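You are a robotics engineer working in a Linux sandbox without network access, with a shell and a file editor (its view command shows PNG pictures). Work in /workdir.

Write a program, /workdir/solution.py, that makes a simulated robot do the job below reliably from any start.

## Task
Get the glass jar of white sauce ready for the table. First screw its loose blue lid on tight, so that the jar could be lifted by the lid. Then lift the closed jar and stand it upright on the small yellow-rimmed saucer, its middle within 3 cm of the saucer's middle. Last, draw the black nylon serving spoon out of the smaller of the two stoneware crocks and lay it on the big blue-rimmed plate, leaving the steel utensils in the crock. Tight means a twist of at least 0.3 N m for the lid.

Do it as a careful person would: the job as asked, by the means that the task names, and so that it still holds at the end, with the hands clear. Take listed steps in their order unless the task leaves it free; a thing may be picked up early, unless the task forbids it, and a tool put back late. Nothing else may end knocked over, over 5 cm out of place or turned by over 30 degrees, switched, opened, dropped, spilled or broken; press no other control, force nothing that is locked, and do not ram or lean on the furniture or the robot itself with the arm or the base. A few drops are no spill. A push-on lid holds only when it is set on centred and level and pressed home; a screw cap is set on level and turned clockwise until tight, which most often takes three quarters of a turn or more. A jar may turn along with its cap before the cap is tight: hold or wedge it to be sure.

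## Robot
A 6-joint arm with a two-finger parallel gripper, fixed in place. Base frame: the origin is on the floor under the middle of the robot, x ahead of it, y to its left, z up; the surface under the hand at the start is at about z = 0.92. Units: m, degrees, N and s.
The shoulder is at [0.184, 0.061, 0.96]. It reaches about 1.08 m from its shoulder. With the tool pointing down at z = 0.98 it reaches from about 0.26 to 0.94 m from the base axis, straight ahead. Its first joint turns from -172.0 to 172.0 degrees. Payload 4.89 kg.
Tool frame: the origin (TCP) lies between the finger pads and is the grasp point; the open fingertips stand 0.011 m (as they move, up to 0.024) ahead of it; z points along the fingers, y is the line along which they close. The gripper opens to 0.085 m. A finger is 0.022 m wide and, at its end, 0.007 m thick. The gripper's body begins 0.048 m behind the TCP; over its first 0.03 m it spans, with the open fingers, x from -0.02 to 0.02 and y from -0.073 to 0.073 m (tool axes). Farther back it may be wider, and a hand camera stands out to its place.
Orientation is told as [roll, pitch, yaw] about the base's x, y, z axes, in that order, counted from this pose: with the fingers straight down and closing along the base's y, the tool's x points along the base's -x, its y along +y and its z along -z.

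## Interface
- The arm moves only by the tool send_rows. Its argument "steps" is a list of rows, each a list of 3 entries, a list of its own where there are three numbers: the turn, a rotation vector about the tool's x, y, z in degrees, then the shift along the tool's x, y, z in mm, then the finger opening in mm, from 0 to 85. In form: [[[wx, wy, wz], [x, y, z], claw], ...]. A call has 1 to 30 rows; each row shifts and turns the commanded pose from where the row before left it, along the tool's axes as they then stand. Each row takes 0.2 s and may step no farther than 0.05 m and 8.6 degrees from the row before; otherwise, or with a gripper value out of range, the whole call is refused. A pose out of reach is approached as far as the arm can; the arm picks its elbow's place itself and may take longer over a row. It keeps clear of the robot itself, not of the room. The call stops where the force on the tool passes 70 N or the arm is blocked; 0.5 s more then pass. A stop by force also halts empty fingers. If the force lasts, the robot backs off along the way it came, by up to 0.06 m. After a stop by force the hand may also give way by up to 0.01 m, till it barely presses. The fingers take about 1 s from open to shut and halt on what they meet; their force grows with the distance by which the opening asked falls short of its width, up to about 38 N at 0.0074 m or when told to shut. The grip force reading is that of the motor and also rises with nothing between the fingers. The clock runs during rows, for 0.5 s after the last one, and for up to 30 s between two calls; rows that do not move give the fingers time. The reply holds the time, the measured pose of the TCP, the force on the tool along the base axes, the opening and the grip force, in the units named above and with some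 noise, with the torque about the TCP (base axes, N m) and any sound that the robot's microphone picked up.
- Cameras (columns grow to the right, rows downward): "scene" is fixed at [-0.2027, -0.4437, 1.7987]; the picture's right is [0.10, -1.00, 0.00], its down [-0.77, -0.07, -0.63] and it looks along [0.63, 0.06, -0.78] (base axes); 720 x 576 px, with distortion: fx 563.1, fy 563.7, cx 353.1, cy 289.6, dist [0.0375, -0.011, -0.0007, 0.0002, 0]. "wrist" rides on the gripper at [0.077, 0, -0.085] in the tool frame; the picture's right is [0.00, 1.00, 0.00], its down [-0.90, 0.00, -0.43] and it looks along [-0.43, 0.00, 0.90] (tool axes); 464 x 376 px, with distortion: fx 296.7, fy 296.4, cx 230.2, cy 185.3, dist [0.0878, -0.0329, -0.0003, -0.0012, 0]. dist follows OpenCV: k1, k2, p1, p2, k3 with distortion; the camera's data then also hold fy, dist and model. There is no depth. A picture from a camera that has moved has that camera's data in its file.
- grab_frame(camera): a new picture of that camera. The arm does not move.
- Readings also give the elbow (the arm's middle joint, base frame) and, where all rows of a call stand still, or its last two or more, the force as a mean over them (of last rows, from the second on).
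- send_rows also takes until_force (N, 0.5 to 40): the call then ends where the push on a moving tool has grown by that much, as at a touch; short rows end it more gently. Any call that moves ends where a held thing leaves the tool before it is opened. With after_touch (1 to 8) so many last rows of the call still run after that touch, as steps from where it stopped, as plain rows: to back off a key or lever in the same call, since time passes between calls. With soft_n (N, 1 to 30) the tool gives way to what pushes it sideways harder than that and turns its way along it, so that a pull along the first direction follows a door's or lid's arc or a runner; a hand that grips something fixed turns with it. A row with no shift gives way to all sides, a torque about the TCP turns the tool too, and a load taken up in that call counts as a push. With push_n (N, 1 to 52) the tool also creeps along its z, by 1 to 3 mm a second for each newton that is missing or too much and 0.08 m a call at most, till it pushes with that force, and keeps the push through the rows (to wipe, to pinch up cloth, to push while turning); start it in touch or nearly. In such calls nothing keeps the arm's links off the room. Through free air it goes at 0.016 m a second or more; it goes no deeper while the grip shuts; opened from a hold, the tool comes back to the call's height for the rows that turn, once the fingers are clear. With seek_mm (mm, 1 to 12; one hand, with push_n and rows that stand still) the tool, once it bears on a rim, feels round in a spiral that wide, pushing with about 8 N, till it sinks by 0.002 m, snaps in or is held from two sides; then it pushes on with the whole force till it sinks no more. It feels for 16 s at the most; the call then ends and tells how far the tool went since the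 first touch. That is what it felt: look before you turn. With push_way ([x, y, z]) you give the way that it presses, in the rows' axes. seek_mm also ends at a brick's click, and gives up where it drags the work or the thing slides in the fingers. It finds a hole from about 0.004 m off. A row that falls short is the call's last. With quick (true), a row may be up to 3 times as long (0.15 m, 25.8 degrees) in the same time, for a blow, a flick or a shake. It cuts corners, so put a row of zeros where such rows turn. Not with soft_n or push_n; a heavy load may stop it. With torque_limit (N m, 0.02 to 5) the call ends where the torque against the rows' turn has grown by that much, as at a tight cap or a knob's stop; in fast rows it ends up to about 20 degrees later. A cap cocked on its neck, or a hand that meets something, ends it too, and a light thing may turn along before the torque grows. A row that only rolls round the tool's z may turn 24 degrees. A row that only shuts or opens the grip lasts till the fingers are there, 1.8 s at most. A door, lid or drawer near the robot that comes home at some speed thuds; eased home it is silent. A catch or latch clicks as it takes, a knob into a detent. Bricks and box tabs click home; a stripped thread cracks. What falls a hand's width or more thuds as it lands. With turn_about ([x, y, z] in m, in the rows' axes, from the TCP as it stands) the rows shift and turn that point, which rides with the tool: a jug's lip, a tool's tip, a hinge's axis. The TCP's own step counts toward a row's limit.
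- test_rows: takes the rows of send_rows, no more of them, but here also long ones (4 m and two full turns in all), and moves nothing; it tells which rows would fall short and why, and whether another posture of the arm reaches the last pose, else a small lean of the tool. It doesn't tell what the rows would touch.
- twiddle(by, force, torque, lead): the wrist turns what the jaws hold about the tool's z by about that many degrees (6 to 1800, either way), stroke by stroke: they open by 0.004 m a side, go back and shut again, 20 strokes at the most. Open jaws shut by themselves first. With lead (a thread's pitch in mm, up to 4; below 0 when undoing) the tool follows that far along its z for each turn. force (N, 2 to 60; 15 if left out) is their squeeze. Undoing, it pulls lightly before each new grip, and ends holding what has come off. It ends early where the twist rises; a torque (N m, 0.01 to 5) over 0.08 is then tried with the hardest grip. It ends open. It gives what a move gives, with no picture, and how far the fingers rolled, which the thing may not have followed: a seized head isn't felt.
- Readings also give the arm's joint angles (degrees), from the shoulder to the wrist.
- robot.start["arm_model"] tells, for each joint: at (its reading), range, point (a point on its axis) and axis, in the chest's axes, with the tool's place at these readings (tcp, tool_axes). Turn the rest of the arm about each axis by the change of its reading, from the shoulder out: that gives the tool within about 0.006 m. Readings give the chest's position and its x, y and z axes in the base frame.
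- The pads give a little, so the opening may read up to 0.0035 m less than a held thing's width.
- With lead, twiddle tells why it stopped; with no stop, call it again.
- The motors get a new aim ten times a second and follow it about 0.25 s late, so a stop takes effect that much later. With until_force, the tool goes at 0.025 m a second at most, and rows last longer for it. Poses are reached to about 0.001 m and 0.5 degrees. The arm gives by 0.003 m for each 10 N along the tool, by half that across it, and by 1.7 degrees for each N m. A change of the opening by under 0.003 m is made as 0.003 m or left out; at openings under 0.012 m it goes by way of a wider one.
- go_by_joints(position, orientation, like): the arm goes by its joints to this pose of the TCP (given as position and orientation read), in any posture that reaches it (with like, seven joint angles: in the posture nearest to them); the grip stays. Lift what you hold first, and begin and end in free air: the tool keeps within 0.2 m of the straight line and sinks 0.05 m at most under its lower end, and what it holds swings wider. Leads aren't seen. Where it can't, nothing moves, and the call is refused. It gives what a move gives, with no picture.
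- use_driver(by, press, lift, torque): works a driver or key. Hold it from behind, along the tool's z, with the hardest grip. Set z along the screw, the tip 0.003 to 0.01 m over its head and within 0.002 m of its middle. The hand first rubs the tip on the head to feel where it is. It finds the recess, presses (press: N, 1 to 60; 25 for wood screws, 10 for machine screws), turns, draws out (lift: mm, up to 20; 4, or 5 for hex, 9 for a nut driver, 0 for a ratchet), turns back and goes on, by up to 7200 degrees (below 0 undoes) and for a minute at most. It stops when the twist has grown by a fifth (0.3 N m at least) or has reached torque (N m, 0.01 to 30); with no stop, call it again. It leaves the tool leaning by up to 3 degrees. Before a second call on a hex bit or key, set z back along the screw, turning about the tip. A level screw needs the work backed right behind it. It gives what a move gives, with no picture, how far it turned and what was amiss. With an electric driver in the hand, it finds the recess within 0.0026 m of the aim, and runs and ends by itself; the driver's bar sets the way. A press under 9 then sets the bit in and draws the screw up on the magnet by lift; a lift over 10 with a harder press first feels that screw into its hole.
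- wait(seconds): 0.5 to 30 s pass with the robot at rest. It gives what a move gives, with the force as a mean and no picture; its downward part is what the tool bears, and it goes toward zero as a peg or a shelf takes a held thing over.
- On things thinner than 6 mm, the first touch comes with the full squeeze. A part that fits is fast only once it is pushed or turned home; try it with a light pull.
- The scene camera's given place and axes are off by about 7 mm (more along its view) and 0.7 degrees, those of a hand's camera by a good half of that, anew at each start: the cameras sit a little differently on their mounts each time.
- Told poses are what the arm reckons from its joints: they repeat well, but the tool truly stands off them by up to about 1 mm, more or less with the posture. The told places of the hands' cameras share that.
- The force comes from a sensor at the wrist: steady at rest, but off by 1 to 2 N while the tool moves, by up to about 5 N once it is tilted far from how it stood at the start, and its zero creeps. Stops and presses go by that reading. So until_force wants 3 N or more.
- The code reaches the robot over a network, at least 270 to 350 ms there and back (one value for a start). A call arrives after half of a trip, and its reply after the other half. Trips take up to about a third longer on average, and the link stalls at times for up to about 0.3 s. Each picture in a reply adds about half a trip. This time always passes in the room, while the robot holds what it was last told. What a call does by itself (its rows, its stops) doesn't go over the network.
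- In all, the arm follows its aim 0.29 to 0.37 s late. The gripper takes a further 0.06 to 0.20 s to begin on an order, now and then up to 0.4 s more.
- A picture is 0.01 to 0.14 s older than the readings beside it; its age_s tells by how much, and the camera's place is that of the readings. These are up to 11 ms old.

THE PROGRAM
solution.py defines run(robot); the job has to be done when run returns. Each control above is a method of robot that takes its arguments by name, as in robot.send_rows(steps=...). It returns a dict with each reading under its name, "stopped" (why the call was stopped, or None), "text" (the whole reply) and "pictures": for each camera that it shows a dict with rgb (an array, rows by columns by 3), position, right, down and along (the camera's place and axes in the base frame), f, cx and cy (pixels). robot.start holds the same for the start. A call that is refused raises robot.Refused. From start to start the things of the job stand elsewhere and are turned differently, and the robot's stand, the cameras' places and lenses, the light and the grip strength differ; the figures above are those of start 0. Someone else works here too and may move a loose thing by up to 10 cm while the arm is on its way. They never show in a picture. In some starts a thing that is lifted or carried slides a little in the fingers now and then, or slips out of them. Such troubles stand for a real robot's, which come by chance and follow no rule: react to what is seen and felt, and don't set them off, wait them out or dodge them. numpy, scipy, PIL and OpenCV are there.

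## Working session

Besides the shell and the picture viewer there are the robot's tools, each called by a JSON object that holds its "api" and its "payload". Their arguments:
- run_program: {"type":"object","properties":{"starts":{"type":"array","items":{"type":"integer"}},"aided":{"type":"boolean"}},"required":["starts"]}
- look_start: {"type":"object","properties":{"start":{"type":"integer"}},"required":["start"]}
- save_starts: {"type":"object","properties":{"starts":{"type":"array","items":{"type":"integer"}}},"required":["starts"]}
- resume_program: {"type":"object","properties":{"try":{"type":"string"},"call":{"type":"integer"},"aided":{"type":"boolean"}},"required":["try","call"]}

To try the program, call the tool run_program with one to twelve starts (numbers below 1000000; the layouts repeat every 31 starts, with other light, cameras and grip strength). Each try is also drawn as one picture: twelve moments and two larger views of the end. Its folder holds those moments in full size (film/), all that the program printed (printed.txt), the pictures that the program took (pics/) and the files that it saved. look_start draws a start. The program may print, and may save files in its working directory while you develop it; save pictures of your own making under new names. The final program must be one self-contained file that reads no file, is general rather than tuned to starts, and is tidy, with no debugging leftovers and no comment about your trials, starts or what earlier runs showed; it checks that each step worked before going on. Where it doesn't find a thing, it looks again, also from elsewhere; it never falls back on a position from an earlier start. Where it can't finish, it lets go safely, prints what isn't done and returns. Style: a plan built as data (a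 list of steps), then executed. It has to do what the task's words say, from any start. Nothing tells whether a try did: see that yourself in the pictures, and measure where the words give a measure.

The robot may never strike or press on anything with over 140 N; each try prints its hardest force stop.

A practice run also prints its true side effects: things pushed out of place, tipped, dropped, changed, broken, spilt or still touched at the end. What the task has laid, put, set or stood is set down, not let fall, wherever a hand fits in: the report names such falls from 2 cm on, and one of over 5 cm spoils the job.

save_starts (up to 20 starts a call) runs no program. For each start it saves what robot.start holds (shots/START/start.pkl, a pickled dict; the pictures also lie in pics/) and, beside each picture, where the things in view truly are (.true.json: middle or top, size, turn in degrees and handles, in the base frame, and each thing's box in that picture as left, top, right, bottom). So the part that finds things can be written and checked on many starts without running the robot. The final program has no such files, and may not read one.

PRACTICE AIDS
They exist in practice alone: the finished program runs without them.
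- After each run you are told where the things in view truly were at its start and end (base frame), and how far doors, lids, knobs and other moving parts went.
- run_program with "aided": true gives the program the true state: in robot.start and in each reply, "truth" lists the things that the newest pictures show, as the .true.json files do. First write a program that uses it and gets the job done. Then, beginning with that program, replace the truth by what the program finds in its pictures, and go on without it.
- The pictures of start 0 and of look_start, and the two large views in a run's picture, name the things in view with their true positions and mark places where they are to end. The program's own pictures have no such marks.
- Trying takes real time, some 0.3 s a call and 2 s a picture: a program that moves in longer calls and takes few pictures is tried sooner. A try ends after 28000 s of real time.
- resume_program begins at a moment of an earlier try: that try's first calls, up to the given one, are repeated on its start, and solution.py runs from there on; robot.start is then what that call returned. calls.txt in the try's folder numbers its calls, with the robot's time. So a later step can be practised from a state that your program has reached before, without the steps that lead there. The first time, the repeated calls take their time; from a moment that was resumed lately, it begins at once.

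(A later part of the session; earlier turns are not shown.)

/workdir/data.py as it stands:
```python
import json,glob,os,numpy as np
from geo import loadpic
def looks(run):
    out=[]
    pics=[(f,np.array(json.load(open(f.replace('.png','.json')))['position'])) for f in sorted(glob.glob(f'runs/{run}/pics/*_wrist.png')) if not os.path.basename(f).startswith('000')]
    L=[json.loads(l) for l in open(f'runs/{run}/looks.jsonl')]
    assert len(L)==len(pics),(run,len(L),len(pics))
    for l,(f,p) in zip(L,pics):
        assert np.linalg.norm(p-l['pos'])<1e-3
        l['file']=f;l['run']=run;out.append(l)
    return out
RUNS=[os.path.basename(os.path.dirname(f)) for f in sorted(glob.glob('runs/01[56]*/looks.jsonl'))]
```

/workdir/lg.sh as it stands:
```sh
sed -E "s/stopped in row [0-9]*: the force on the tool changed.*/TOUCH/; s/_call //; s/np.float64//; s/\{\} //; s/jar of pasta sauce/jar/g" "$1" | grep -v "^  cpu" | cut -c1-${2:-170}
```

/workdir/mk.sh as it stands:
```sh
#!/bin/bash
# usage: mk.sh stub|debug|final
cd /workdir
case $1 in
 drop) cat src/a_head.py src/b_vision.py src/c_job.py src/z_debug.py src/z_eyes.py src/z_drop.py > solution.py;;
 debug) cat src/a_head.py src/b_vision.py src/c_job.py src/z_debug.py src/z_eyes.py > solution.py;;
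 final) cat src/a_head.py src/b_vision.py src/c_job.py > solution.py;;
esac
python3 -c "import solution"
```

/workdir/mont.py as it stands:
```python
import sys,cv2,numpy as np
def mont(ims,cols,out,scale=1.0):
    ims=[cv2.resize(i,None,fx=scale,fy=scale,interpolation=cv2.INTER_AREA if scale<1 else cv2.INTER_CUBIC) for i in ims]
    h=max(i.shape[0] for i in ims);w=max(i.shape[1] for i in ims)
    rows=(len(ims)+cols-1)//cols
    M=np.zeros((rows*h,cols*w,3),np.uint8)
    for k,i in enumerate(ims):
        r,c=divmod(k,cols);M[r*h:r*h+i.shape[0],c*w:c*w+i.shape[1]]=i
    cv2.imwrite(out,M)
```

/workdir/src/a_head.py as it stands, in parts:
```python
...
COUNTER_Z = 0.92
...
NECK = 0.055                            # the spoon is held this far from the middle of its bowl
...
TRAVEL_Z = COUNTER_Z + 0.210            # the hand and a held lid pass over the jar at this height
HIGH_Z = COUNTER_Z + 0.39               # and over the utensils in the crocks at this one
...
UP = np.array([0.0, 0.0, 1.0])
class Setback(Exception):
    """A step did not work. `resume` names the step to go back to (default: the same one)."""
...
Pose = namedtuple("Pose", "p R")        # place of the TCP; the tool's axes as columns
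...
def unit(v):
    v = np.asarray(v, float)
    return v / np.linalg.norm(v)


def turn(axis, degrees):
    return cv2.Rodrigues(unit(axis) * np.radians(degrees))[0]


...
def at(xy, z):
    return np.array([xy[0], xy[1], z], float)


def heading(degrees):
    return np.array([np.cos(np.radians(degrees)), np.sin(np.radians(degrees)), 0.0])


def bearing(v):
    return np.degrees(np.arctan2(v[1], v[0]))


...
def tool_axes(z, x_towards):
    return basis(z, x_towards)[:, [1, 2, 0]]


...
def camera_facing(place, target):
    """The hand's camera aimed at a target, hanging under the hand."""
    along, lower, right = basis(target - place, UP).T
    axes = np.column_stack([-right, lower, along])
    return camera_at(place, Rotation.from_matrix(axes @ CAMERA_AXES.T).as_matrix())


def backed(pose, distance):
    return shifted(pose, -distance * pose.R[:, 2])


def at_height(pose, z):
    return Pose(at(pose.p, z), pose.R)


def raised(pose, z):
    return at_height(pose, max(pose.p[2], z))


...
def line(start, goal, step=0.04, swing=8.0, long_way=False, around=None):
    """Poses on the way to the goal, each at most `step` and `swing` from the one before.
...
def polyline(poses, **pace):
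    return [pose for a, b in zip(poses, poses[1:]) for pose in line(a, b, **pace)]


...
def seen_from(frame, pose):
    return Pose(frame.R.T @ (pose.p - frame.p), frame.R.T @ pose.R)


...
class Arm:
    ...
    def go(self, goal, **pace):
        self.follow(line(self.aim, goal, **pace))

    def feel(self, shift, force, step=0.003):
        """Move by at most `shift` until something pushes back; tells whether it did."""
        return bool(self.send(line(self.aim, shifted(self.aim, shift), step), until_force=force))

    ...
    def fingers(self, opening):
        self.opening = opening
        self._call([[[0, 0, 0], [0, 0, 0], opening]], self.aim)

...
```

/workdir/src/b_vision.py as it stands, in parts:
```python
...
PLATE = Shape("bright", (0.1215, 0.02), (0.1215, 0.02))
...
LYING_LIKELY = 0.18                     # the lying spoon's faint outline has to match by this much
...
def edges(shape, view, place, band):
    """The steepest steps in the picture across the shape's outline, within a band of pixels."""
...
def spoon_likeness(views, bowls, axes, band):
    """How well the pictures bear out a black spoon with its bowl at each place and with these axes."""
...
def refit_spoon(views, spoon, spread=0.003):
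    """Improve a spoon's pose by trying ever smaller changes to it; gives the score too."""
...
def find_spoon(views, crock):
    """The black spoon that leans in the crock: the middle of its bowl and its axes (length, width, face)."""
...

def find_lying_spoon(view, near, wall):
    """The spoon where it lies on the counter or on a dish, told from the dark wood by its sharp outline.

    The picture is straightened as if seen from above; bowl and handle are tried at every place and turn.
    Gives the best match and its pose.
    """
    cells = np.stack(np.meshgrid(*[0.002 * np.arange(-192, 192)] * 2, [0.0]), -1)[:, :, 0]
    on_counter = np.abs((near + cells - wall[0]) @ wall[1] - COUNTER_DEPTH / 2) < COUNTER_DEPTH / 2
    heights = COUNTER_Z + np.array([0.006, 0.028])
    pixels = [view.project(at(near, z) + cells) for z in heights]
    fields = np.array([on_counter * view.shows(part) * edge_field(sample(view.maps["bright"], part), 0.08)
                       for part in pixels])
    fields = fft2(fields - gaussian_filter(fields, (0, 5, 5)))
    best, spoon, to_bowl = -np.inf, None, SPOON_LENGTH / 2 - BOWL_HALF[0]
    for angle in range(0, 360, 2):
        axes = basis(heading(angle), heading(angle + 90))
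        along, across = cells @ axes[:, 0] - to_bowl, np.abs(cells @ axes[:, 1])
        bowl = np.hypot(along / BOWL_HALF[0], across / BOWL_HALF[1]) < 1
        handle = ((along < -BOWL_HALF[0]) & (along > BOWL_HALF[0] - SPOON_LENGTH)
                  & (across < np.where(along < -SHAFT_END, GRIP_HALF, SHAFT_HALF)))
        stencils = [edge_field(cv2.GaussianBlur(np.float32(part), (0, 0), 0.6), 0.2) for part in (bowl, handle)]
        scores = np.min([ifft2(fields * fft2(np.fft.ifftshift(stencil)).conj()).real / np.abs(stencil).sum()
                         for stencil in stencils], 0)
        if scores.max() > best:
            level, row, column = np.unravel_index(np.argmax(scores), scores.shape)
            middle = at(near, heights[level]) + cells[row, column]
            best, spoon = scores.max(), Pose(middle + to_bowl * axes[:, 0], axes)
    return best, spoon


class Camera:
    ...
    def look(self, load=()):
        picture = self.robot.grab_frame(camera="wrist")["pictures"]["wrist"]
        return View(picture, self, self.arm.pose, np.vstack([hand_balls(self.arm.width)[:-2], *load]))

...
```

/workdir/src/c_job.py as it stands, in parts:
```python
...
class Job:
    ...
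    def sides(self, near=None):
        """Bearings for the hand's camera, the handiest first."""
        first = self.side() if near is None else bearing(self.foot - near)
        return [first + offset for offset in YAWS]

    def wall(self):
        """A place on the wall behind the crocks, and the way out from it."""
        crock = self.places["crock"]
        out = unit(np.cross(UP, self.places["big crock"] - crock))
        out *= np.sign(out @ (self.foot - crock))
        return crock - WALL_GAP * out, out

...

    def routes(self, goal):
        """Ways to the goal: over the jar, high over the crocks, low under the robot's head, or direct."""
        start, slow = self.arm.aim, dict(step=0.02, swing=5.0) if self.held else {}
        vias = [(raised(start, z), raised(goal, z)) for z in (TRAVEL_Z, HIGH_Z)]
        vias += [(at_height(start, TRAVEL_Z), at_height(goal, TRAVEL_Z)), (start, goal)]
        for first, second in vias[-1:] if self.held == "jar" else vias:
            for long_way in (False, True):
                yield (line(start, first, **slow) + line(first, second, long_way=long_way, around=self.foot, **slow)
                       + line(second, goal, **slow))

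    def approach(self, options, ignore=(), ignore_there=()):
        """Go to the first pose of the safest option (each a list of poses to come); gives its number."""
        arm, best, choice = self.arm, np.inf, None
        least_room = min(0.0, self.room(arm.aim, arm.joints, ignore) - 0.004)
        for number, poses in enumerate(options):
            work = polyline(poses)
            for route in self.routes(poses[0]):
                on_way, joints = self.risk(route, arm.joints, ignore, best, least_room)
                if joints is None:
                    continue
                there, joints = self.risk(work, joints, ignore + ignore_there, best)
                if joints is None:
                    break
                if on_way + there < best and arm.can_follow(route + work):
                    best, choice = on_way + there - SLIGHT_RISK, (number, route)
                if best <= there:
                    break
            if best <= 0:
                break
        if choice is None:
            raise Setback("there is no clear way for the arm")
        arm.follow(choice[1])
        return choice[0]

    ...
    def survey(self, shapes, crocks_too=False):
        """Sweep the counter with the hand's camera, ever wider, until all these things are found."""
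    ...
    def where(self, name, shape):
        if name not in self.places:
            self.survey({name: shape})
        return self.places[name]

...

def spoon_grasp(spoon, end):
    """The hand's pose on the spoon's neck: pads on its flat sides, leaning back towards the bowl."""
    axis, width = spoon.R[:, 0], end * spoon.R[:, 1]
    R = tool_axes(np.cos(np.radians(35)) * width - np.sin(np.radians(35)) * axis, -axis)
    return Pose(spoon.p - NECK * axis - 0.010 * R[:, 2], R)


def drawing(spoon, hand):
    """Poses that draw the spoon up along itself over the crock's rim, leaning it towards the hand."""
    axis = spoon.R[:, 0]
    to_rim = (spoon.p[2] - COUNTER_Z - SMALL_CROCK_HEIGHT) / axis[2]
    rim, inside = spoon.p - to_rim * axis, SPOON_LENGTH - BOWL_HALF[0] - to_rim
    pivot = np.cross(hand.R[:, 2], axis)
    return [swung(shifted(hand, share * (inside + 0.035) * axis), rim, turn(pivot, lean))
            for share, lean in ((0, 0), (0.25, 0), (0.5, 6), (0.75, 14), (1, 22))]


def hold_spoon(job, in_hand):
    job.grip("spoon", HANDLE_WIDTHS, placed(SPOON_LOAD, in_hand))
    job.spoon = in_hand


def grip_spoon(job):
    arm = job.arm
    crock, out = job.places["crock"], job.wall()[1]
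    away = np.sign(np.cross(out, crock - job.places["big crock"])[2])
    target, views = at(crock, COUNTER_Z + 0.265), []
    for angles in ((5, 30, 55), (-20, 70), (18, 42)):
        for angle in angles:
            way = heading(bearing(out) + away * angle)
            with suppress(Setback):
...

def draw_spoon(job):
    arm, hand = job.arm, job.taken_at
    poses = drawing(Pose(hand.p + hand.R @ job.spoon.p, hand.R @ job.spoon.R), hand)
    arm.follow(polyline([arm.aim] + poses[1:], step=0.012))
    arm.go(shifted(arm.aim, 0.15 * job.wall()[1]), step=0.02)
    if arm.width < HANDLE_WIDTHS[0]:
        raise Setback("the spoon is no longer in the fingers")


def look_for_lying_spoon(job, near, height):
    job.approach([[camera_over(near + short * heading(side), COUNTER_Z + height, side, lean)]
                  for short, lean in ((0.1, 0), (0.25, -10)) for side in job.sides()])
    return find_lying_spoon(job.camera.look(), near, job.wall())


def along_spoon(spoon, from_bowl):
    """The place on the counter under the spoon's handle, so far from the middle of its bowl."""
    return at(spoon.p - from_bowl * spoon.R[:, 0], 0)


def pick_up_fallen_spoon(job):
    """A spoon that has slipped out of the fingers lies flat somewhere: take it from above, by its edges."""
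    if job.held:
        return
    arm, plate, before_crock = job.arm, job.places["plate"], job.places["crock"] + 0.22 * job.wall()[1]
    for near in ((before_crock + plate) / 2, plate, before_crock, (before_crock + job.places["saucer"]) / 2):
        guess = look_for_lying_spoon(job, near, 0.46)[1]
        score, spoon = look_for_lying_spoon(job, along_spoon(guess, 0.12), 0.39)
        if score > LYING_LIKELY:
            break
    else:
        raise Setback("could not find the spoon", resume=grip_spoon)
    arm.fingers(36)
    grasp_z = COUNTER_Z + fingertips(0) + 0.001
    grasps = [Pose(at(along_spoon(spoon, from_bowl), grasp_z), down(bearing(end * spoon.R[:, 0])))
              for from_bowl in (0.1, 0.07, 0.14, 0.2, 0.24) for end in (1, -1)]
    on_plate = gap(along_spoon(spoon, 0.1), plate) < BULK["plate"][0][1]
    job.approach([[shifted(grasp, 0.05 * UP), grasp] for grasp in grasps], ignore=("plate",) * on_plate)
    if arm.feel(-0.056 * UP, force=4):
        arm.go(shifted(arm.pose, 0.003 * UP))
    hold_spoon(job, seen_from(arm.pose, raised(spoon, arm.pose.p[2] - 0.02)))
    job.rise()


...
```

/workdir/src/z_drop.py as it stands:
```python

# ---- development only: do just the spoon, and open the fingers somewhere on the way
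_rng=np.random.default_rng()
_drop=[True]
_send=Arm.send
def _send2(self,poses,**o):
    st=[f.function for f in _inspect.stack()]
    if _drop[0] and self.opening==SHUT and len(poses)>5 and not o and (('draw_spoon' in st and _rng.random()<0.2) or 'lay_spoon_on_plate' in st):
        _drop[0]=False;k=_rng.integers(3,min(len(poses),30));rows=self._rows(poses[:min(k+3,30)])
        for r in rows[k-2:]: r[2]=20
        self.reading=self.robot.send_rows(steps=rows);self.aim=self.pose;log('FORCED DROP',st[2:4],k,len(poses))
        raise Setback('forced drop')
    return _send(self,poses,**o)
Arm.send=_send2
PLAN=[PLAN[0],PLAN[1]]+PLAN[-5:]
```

```bash
cd /workdir && python3 - <<'E'
s=open('src/b_vision.py').read()
s=s.replace('def find_lying_spoon(view, near, wall):','def find_lying_spoon(view, near, wall, plate):')
s=s.replace('''    heights = COUNTER_Z + np.array([0.006, 0.028])
''','''    heights = COUNTER_Z + np.array([0.006, 0.026])
    on_plate = np.linalg.norm(near + cells - plate, axis=-1) < PLATE.upper[0] - 0.01
''')
s=s.replace('''                         for stencil in stencils], 0)
        if scores.max() > best:
            level, row, column = np.unravel_index(np.argmax(scores), scores.shape)
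            middle = at(near, heights[level]) + cells[row, column]
''','''                         for stencil in stencils], 0)
        scores = np.where(on_plate, scores[1], scores[0])
        if scores.max() > best:
            cell = np.unravel_index(np.argmax(scores), scores.shape)
            middle = at(near, heights[int(on_plate[cell])]) + cells[cell]
''')
s=s.replace("lies on the counter or on a dish, told","lies on the counter or the plate, told")
open('src/b_vision.py','w').write(s)

s=open('src/c_job.py').read()
s=s.replace("near, job.wall())","near, job.wall(), job.places[\"plate\"])")
a=s.index('def spoon_grasp(');b=s.index('def drawing(')
s=s[:a]+'''def spoon_grasp(spoon, roll):
    """The hand's pose on the spoon's neck, leaning back towards the bowl; rolled by 0 or 180, on its flat sides."""
    axis, width, _ = (spoon.R @ turn([1, 0, 0], roll)).T
    R = tool_axes(np.cos(np.radians(35)) * width - np.sin(np.radians(35)) * axis, -axis)
    return Pose(spoon.p - (NECK + 0.01 * abs(heading(roll)[1])) * axis - 0.010 * R[:, 2], R)


'''+s[b:]
a=s.index('def grip_spoon(');b=s.index('def draw_spoon(')
s=s[:a]+'''def look_into_crock(job):
    """Pictures of the small crock's utensils from the open side, and the black spoon among them."""
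    crock, out = job.places["crock"], job.wall()[1]
    away = np.sign(np.cross(out, crock - job.places["big crock"])[2])
    target, views = at(crock, COUNTER_Z + 0.265), []
    for angles in ((5, 30, 55), (-20, 70), (18, 42)):
        for angle in angles:
            way = heading(bearing(out) + away * angle)
            with suppress(Setback):
                job.approach([[camera_facing(target + far * way + 0.075 * UP, target)] for far in (0.32, 0.37)])
                views.append(job.camera.look())
        spoon = find_spoon(views, crock) if len(views) > 1 else None
        if spoon is not None:
            return views, spoon
        if job.spoon is not None:
            raise Setback("the spoon is no longer in the crock", resume=pick_up_fallen_spoon)
    job.survey({}, crocks_too=True)
    raise Setback("could not see the black spoon in the crock")


def reach_for_spoon(job, spoon):
    """Bring the hand before the spoon, if it can be from the room and along its flat sides; gives the roll."""
    for rolls in ((0, 180), range(30, 360, 30)):
        rolls = sorted(rolls, key=lambda roll: spoon_grasp(spoon, roll).R[:, 2] @ job.wall()[1])
        grasps = [spoon_grasp(spoon, roll) for roll in rolls]
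        with suppress(Setback):
            return rolls[job.approach([[backed(grasp, 0.17)] + drawing(spoon, grasp) for grasp in grasps],
                                      ignore_there=("utensils", "crock"))]
    raise Setback("the hand cannot get at the spoon")


def grip_spoon(job):
    arm = job.arm
    views, spoon = look_into_crock(job)
    arm.fingers(40)
    roll = reach_for_spoon(job, spoon)
    arm.go(backed(spoon_grasp(spoon, roll), 0.09), step=0.02)
    views.append(job.camera.look())
    spoon = refit_spoon(views, spoon)[1]
    if spoon_likeness(views[-1:], spoon.p[None], spoon.R[None], band=3.0)[0] < 0.3:
        raise Setback("the spoon does not stand between the fingers")
    grasp = spoon_grasp(spoon, roll)
    arm.go(backed(grasp, 0.05), step=0.02)
    if arm.feel(0.05 * grasp.R[:, 2], force=5, step=0.005):
        raise Setback("the fingers met something on the way to the spoon")
    hold_spoon(job, seen_from(grasp, spoon))


'''+s[b:]
a=s.index('def pick_up_fallen_spoon(');b=s.index('    arm.fingers(36)')
s=s[:a]+'''def seek_fallen_spoon(job):
    """Look over the counter before the crocks and over the plate, and more closely at the likeliest spot."""
    crock, plate = job.places["crock"], job.places["plate"]
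    before, along = crock + 0.2 * job.wall()[1], 0.2 * unit(job.places["big crock"] - crock)
    for near in (before, plate, before - along, before + along, before - 2 * along, plate - along):
        with suppress(Setback):
            guess = look_for_lying_spoon(job, near, 0.46)[1]
            score, spoon = look_for_lying_spoon(job, along_spoon(guess, 0.12), 0.39)
            if score > LYING_LIKELY:
                return spoon
    raise Setback("could not find the spoon", resume=grip_spoon)


def pick_up_fallen_spoon(job):
    """A spoon that has slipped out of the fingers lies flat somewhere: take it from above, by its edges."""
    if job.held:
        return
    arm, plate, spoon = job.arm, job.places["plate"], seek_fallen_spoon(job)
'''+s[b:]
a=s.index('    def routes(');b=s.index('    def approach(')
s=s[:a]+'''    def routes(self, goal):
        """Ways to the goal: over the jar, high over the crocks, low under the robot's head, or direct.

        Where there is no room to turn the hand on the way, it goes over the goal first and turns there.
        """
        start, slow = self.arm.aim, dict(step=0.02, swing=5.0) if self.held else {}
        vias = [(raised(start, z), raised(goal, z)) for z in (TRAVEL_Z, HIGH_Z)]
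        vias += [(at_height(start, TRAVEL_Z), at_height(goal, TRAVEL_Z)), (start, goal)]
        for first, second in vias[-1:] if self.held == "jar" else vias:
            for long_way in (False, True):
                yield (line(start, first, **slow) + line(first, second, long_way=long_way, around=self.foot, **slow)
                       + line(second, goal, **slow))
        if self.held == "spoon":
            for first, second in vias[:2]:
                yield polyline([start, first, Pose(second.p, first.R), second, goal], **slow)

'''+s[b:]
s=s.replace("Where there is no room to turn the hand on the way, it goes over the goal first and turns there.","Where there is no room to turn the long spoon on the way, it goes over the goal first and turns there.")
open('src/c_job.py','w').write(s)
s=open('src/z_drop.py').read()
s=s.replace("_rng.random()<0.2","_rng.random()<0.5").replace("k=_rng.integers(3,min(len(poses),30))","k=_rng.integers(min(8,len(poses)-1),min(len(poses),28))").replace("r[2]=20","r[2]=30").replace("        raise Setback('forced drop')","        self.robot.wait(seconds=1.0);raise Setback('forced drop')")
open('src/z_drop.py','w').write(s)
E
./mk.sh drop
```

```text
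(no output)
```

{"api": "run_program", "payload": {"starts": [43,45,49,50,62,63], "aided": true}}

```text
start 43: the program ran to its end; ended at 225 s after 153 calls; force stops 0; side effects: none; picture: runs/026_start43/film.png
truly, at the start (base frame, m): jar of pasta sauce middle [0.293, -0.381, 0.999], turned -48.0 degrees; saucer middle [0.185, -0.697, 0.929], turned -56.0 degrees; serving spoon middle [0.649, -0.661, 1.077], turned -130.0 degrees; dinner plate middle [0.537, -0.257, 0.932], turned -87.0 degrees; lid middle [0.243, -0.498, 0.927], turned 135.0 degrees; slotted turner middle [0.635, -0.611, 1.073], turned 117.0 degrees
truly, at the end (base frame, m): jar of pasta sauce middle [0.293, -0.381, 0.999], turned -48.0 degrees; saucer middle [0.185, -0.697, 0.929], turned -56.0 degrees; serving spoon middle [0.509, -0.256, 0.948], turned -9.0 degrees; dinner plate middle [0.537, -0.257, 0.932], turned -87.0 degrees; spatula middle [0.82, -0.484, 1.069], turned 29.0 degrees; slotted turner middle [0.777, -0.544, 1.092], turned -151.0 degrees; slotted turner middle [0.635, -0.611, 1.074], turned 114.0 degrees; serving spoon middle [0.682, -0.619, 1.064], turned 0.0 degrees; big stoneware crock middle [0.805, -0.515, 1.023], turned 135.0 degrees; poppy mug middle [0.789, -0.556, 1.473], turned -133.0 degrees; small stoneware crock middle [0.659, -0.631, 1.016], turned 134.0 degrees
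truly, parts that move: blind cord pull turns from -1 (shut) to 40 (open) degrees: 0 at the start, 0 to 0 on the way, 0 at the end
lay the spoon on the plate: forced drop
have the spoon in the hand: the held thing slipped out of the fingers
Done: the closed jar stands on the saucer and the black spoon lies on the plate.

start 45: the program ran to its end; ended at 444 s after 257 calls; force stops 0; side effects: none; picture: runs/026_start45/film.png
truly, at the start (base frame, m): jar of pasta sauce middle [0.383, -0.59, 0.999], turned 59.0 degrees; saucer middle [0.056, -0.633, 0.929], turned 130.0 degrees; serving spoon middle [0.649, -0.661, 1.077], turned -130.0 degrees; dinner plate middle [0.524, -0.284, 0.932], turned 13.0 degrees; lid middle [0.115, -0.522, 0.927], turned 135.0 degrees
truly, at the end (base frame, m): jar of pasta sauce middle [0.383, -0.59, 0.999], turned 59.0 degrees; saucer middle [0.056, -0.633, 0.929], turned 130.0 degrees; serving spoon middle [0.573, -0.668, 1.174], turned -160.0 degrees; dinner plate middle [0.524, -0.284, 0.932], turned 13.0 degrees; poppy mug middle [0.684, -0.662, 1.473], turned -135.0 degrees; slotted turner middle [0.636, -0.611, 1.073], turned 116.0 degrees; serving spoon middle [0.683, -0.62, 1.064], turned -1.0 degrees; small stoneware crock middle [0.659, -0.631, 1.016], turned 135.0 degrees; poppy mug middle [0.789, -0.556, 1.473], turned -133.0 degrees
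truly, parts that move: sink-side top drawer slides from 0 (shut) to 420 (open) mm: 0 at the start, 0 to 0 on the way, 0 at the end
draw the spoon out of the crock: forced drop
take hold of the black spoon: the spoon is no longer in the crock
have the spoon in the hand: could not find the spoon
take hold of the black spoon: the spoon is no longer in the crock
have the spoon in the hand: could not find the spoon
take hold of the black spoon: the spoon is no longer in the crock
have the spoon in the hand: could not find the spoon
take hold of the black spoon: the spoon is no longer in the crock
Not done: have the spoon in the hand; lay the spoon on the plate; check the spoon on the plate.

start 49: the program ran to its end; ended at 478 s after 260 calls; force stops 0; side effects: nylon spoon was dropped, not set down; serving spoon was let fall 18 cm into its place; picture: runs/026_start49/film.png
truly, at the start (base frame, m): jar of pasta sauce middle [0.364, -0.544, 0.999], turned -75.0 degrees; saucer middle [0.244, -0.672, 0.929], turned -57.0 degrees; serving spoon middle [0.685, -0.626, 1.077], turned -130.0 degrees; dinner plate middle [0.467, -0.218, 0.932], turned 146.0 degrees; lid middle [0.271, -0.455, 0.927], turned 135.0 degrees
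truly, at the end (base frame, m): jar of pasta sauce middle [0.364, -0.544, 0.999], turned -75.0 degrees; saucer middle [0.244, -0.672, 0.929], turned -57.0 degrees; serving spoon middle [0.561, -0.691, 0.924], turned 2.0 degrees; dinner plate middle [0.467, -0.218, 0.932], turned 146.0 degrees; slotted turner middle [0.671, -0.575, 1.073], turned 115.0 degrees; serving spoon middle [0.718, -0.585, 1.064], turned -2.0 degrees; small stoneware crock middle [0.694, -0.595, 1.016], turned 135.0 degrees; slotted turner middle [0.813, -0.51, 1.092], turned -151.0 degrees; lid middle [0.271, -0.455, 0.927], turned 135.0 degrees; spatula middle [0.855, -0.449, 1.069], turned 29.0 degrees; big stoneware crock middle [0.84, -0.479, 1.023], turned 135.0 degrees
truly, parts that move: sink-side top drawer slides from 0 (shut) to 420 (open) mm: 0 at the start, 0 to 0 on the way, 0 at the end; hot tap turns from 0 (shut) to 80 (open) degrees: 0 at the start, 0 to 0 on the way, 0 at the end
draw the spoon out of the crock: forced drop
take hold of the black spoon: the spoon is no longer in the crock
have the spoon in the hand: the fingers did not get hold of the spoon
have the spoon in the hand: could not find the spoon
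take hold of the black spoon: the spoon is no longer in the crock
have the spoon in the hand: the held thing slipped out of the fingers
have the spoon in the hand: could not find the spoon
Not done: take hold of the black spoon; draw the spoon out of the crock; have the spoon in the hand; lay the spoon on the plate; check the spoon on the plate.

start 50: the program ran to its end; ended at 166 s after 126 calls; force stops 0; side effects: none; picture: runs/026_start50/film.png
truly, at the start (base frame, m): jar of pasta sauce middle [0.308, -0.404, 0.999], turned 102.0 degrees; saucer middle [0.24, -0.63, 0.929], turned 53.0 degrees; serving spoon middle [0.614, -0.626, 1.077], turned -130.0 degrees; dinner plate middle [0.438, -0.18, 0.932], turned -38.0 degrees
truly, at the end (base frame, m): jar of pasta sauce middle [0.308, -0.404, 0.999], turned 102.0 degrees; saucer middle [0.24, -0.63, 0.929], turned 53.0 degrees; serving spoon middle [0.407, -0.173, 0.948], turned -24.0 degrees; dinner plate middle [0.438, -0.18, 0.932], turned -38.0 degrees; lid middle [0.265, -0.301, 0.927], turned 135.0 degrees
truly, parts that move: sink-side top drawer slides from 0 (shut) to 420 (open) mm: 0 at the start, 0 to 0 on the way, 0 at the end
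draw the spoon out of the crock: forced drop
Done: the closed jar stands on the saucer and the black spoon lies on the plate.

start 62: the program ran to its end; ended at 163 s after 104 calls; force stops 0; side effects: none; picture: runs/026_start62/film.png
truly, at the start (base frame, m): jar of pasta sauce middle [0.452, -0.564, 0.999], turned 55.0 degrees; saucer middle [0.288, -0.747, 0.929], turned -70.0 degrees; serving spoon middle [0.614, -0.696, 1.077], turned -130.0 degrees; dinner plate middle [0.471, -0.221, 0.932], turned -176.0 degrees; slotted turner middle [0.6, -0.647, 1.073], turned 117.0 degrees; spatula middle [0.784, -0.519, 1.07], turned 29.0 degrees; slotted turner middle [0.743, -0.583, 1.092], turned -149.0 degrees; serving spoon middle [0.647, -0.655, 1.064], turned -1.0 degrees
truly, at the end (base frame, m): jar of pasta sauce middle [0.452, -0.564, 0.999], turned 55.0 degrees; saucer middle [0.288, -0.747, 0.929], turned -70.0 degrees; serving spoon middle [0.454, -0.196, 0.948], turned -51.0 degrees; dinner plate middle [0.471, -0.221, 0.932], turned -176.0 degrees
truly, parts that move: sink-side top drawer slides from 0 (shut) to 420 (open) mm: 0 at the start, 0 to 0 on the way, 0 at the end
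draw the spoon out of the crock: forced drop
Done: the closed jar stands on the saucer and the black spoon lies on the plate.

start 63: the program ran to its end; ended at 169 s after 98 calls; force stops 0; side effects: none; picture: runs/026_start63/film.png
truly, at the start (base frame, m): jar of pasta sauce middle [0.487, -0.445, 0.999], turned 16.0 degrees; saucer middle [0.231, -0.539, 0.929], turned -92.0 degrees; serving spoon middle [0.685, -0.696, 1.077], turned -130.0 degrees; dinner plate middle [0.669, -0.208, 0.932], turned 135.0 degrees
truly, at the end (base frame, m): jar of pasta sauce middle [0.487, -0.445, 0.999], turned 16.0 degrees; saucer middle [0.231, -0.539, 0.929], turned -92.0 degrees; serving spoon middle [0.633, -0.203, 0.948], turned 2.0 degrees; dinner plate middle [0.669, -0.208, 0.932], turned 135.0 degrees; spatula middle [0.855, -0.52, 1.069], turned 29.0 degrees; slotted turner middle [0.814, -0.582, 1.092], turned -149.0 degrees; big stoneware crock middle [0.84, -0.55, 1.023], turned 135.0 degrees; coral pattern mug middle [0.935, -0.482, 1.473], turned -134.0 degrees
truly, parts that move: sink-side top drawer slides from 0 (shut) to 420 (open) mm: 0 at the start, 0 to 0 on the way, 0 at the end
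lay the spoon on the plate: forced drop
lay the spoon on the plate: the held thing slipped out of the fingers
Done: the closed jar stands on the saucer and the black spoon lies on the plate.
```

```bash
cd /workdir && for s in 43 45 49 50 62 63; do echo == $s; ./lg.sh runs/026_start$s/log.txt 160 | sed -n '/FORCED/,$p' | grep -E "FORCED|SETBACK|lying 0.(1[7-9]|[2-9])|spoon 0.[5-9]|until_force|moved serving|leant|left the tool" | awk '!s[$0]++' | head -14; done; python3 - <<'E'
import cv2,glob,numpy as np,sys
sys.path.insert(0,'/workdir')
from mont import mont
from data import looks
ims=[]
for r in ('026_start45','026_start49'):
    L=looks(r);k=[i for i,l in enumerate(L) if l['stack'][0]=='look_for_lying_spoon'][0]
    ims+=[cv2.imread(l['file']) for l in (L[k-2],L[k],L[k+1])]
mont([(255*(i/255.)**0.7).astype(np.uint8) for i in ims],3,'/workdir/v/a.png',0.9)
E
```

```text
== 43
FORCED DROP ['approach', '_ap2'] 19 35
SETBACK Setback('forced drop')
     moved serving spoon [0.649, -0.661, 1.077] [0.5, -0.454, 0.924] -40.0 0
      lying 0.28 [ 0.502 -0.456] 0.926 -40 err 3 -0 [0.5, -0.454, 0.924]
      lying 0.31 [ 0.5   -0.455] 0.926 -40 err 1 -0 [0.5, -0.454, 0.924]
    {'until_force': 4} 19 t 134.0 p [0.5193, -0.4707, 0.9427] F [0.5, 0.0, 2.2] Tz 0.01 w 0.0368 0.0 j7 -17.7 TOUCH
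    13 t 140.0 p [0.5184, -0.4709, 1.077] F [0.1, -0.1, -0.5] Tz -0.02 w 0.0 34.0 j7 -17.8 stopped in row 10: the held thing left the tool; the commanded pose i
SETBACK Setback('the held thing slipped out of the fingers')
     moved serving spoon [0.5, -0.454, 0.924] [0.528, -0.419, 0.924] -35.0 180
      lying 0.22 [ 0.525 -0.418] 0.926 -34 err 3 1 [0.528, -0.419, 0.924]
      lying 0.17 [ 0.525 -0.417] 0.926 -36 err 4 -1 [0.528, -0.419, 0.924]
      lying 0.22 [ 0.525 -0.418] 0.926 -36 err 3 -1 [0.528, -0.419, 0.924]
      lying 0.20 [ 0.523 -0.417] 0.926 -34 err 6 1 [0.528, -0.419, 0.924]
    {'until_force': 4} 19 t 189.6 p [0.5438, -0.4312, 0.9428] F [-0.7, -1.2, 1.2] Tz 0.0 w 0.036 0.3 j7 160.3 TOUCH
== 45
FORCED DROP ['draw_spoon', 'g'] 21 24
SETBACK Setback('forced drop')
     moved serving spoon [0.649, -0.661, 1.077] [0.573, -0.668, 1.174] -160.0 53
SETBACK Setback('the spoon is no longer in the crock')
SETBACK Setback('could not find the spoon')
== 49
FORCED DROP ['draw_spoon', 'g'] 22 24
SETBACK Setback('forced drop')
     moved serving spoon [0.685, -0.626, 1.077] [0.564, -0.694, 0.924] 2.0 0
SETBACK Setback('the spoon is no longer in the crock')
      lying 0.19 [ 0.12  -0.749] 0.926 -48 err 447 -50 [0.564, -0.694, 0.924]
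    {'until_force': 4} 19 t 224.2 p [0.1365, -0.7688, 0.9579] F [0.3, -0.7, 0.8] Tz 0.01 w 0.036 0.0 j7 133.6 TOUCH
SETBACK Setback('the fingers did not get hold of the spoon')
SETBACK Setback('could not find the spoon')
      lying 0.17 [ 0.544 -0.312] 0.926 50 err 382 48 [0.564, -0.694, 0.924]
      lying 0.22 [ 0.564 -0.692] 0.926 2 err 2 0 [0.564, -0.694, 0.924]
      lying 0.23 [ 0.565 -0.691] 0.926 2 err 3 0 [0.564, -0.694, 0.924]
    {'until_force': 4} 19 t 389.1 p [0.4895, -0.6945, 0.9431] F [-0.1, -0.7, 1.1] Tz 0.0 w 0.0364 0.7 j7 110.0 TOUCH
    12 t 394.2 p [0.49, -0.6938, 1.0256] F [-0.3, 0.2, -0.7] Tz -0.01 w 0.0 32.5 j7 110.1 stopped in row 6: the held thing left the tool; the commanded pose is 
SETBACK Setback('the held thing slipped out of the fingers')
== 50
FORCED DROP ['draw_spoon', 'g'] 8 24
SETBACK Setback('forced drop')
      spoon 0.87 [ 0.581 -0.673  1.188] [-0.28 -0.36  0.89] [-0.85  0.53 -0.05]
      spoon 0.64 [ 0.592 -0.681  1.183] [-0.1  -0.51  0.85] [-0.69  0.65  0.31]
      spoon 0.83 [ 0.581 -0.673  1.188] [-0.28 -0.36  0.89] [-0.84  0.54 -0.05]
    {'until_force': 5} 11 t 123.5 p [0.5883, -0.6517, 1.1441] F [2.2, -0.6, -1.2] Tz 0.07 w 0.0401 0.1 j7 -5.6
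     moved serving spoon [0.616, -0.628, 1.077] [0.409, -0.171, 1.062] -29.0 63
    {'until_force': 3} 30 t 150.9 p [0.4716, -0.2094, 0.9691] F [0.1, -0.5, -2.2] Tz 0.07 w 0.0043 22.8 j7 -32.7 TOUCH
     moved serving spoon [0.409, -0.171, 1.062] [0.407, -0.173, 0.948] -24.0 0
      lying 0.22 [ 0.414 -0.176] 0.946 -24 err 8 0 [0.407, -0.173, 0.948]
== 62
FORCED DROP ['draw_spoon', 'g'] 8 24
SETBACK Setback('forced drop')
      spoon 0.87 [ 0.574 -0.745  1.188] [-0.29 -0.35  0.89] [-0.84  0.54 -0.06]
      spoon 0.82 [ 0.575 -0.746  1.188] [-0.28 -0.37  0.89] [-0.85  0.53 -0.04]
    {'until_force': 5} 11 t 118.5 p [0.581, -0.7227, 1.1433] F [-0.9, -0.2, 0.4] Tz -0.03 w 0.04 0.0 j7 -8.4
     moved serving spoon [0.614, -0.698, 1.078] [0.461, -0.194, 1.054] -54.0 64
    {'until_force': 3} 30 t 147.7 p [0.5014, -0.2583, 0.9848] F [-0.8, 0.4, 0.6] Tz -0.17 w 0.0047 34.3 j7 -19.8 TOUCH
     moved serving spoon [0.461, -0.194, 1.054] [0.454, -0.196, 0.948] -51.0 0
      lying 0.19 [ 0.456 -0.201] 0.946 -50 err 5 1 [0.454, -0.196, 0.948]
== 63
FORCED DROP ['approach', '_ap2'] 27 57
SETBACK Setback('forced drop')
    28 t 100.6 p [0.7105, -0.1974, 1.1308] F [0.8, -1.3, -1.0] Tz 0.01 w 0.0 18.4 j7 5.4 stopped in row 12: the held thing left the tool; the commanded pose is 
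SETBACK Setback('the held thing slipped out of the fingers')
     moved serving spoon [0.685, -0.696, 1.077] [0.768, -0.214, 0.945] 143.0 179
      lying 0.33 [ 0.764 -0.214] 0.946 144 err 4 1 [0.768, -0.214, 0.945]
    {'until_force': 4} 19 t 129.7 p [0.7439, -0.1986, 0.9595] F [-0.6, -0.7, 2.4] Tz 0.0 w 0.0361 0.0 j7 9.0 TOUCH
     moved serving spoon [0.768, -0.214, 0.945] [0.632, -0.203, 1.065] 2.0 178
    {'until_force': 3} 30 t 154.4 p [0.6609, -0.2029, 0.9653] F [0.1, -1.2, 1.0] Tz -0.01 w 0.0099 23.1 j7 147.0 TOUCH
     moved serving spoon [0.632, -0.203, 1.065] [0.633, -0.203, 0.948] 2.0 180
      lying 0.40 [ 0.634 -0.205] 0.946 2 err 2 0 [0.633, -0.203, 0.948]
```

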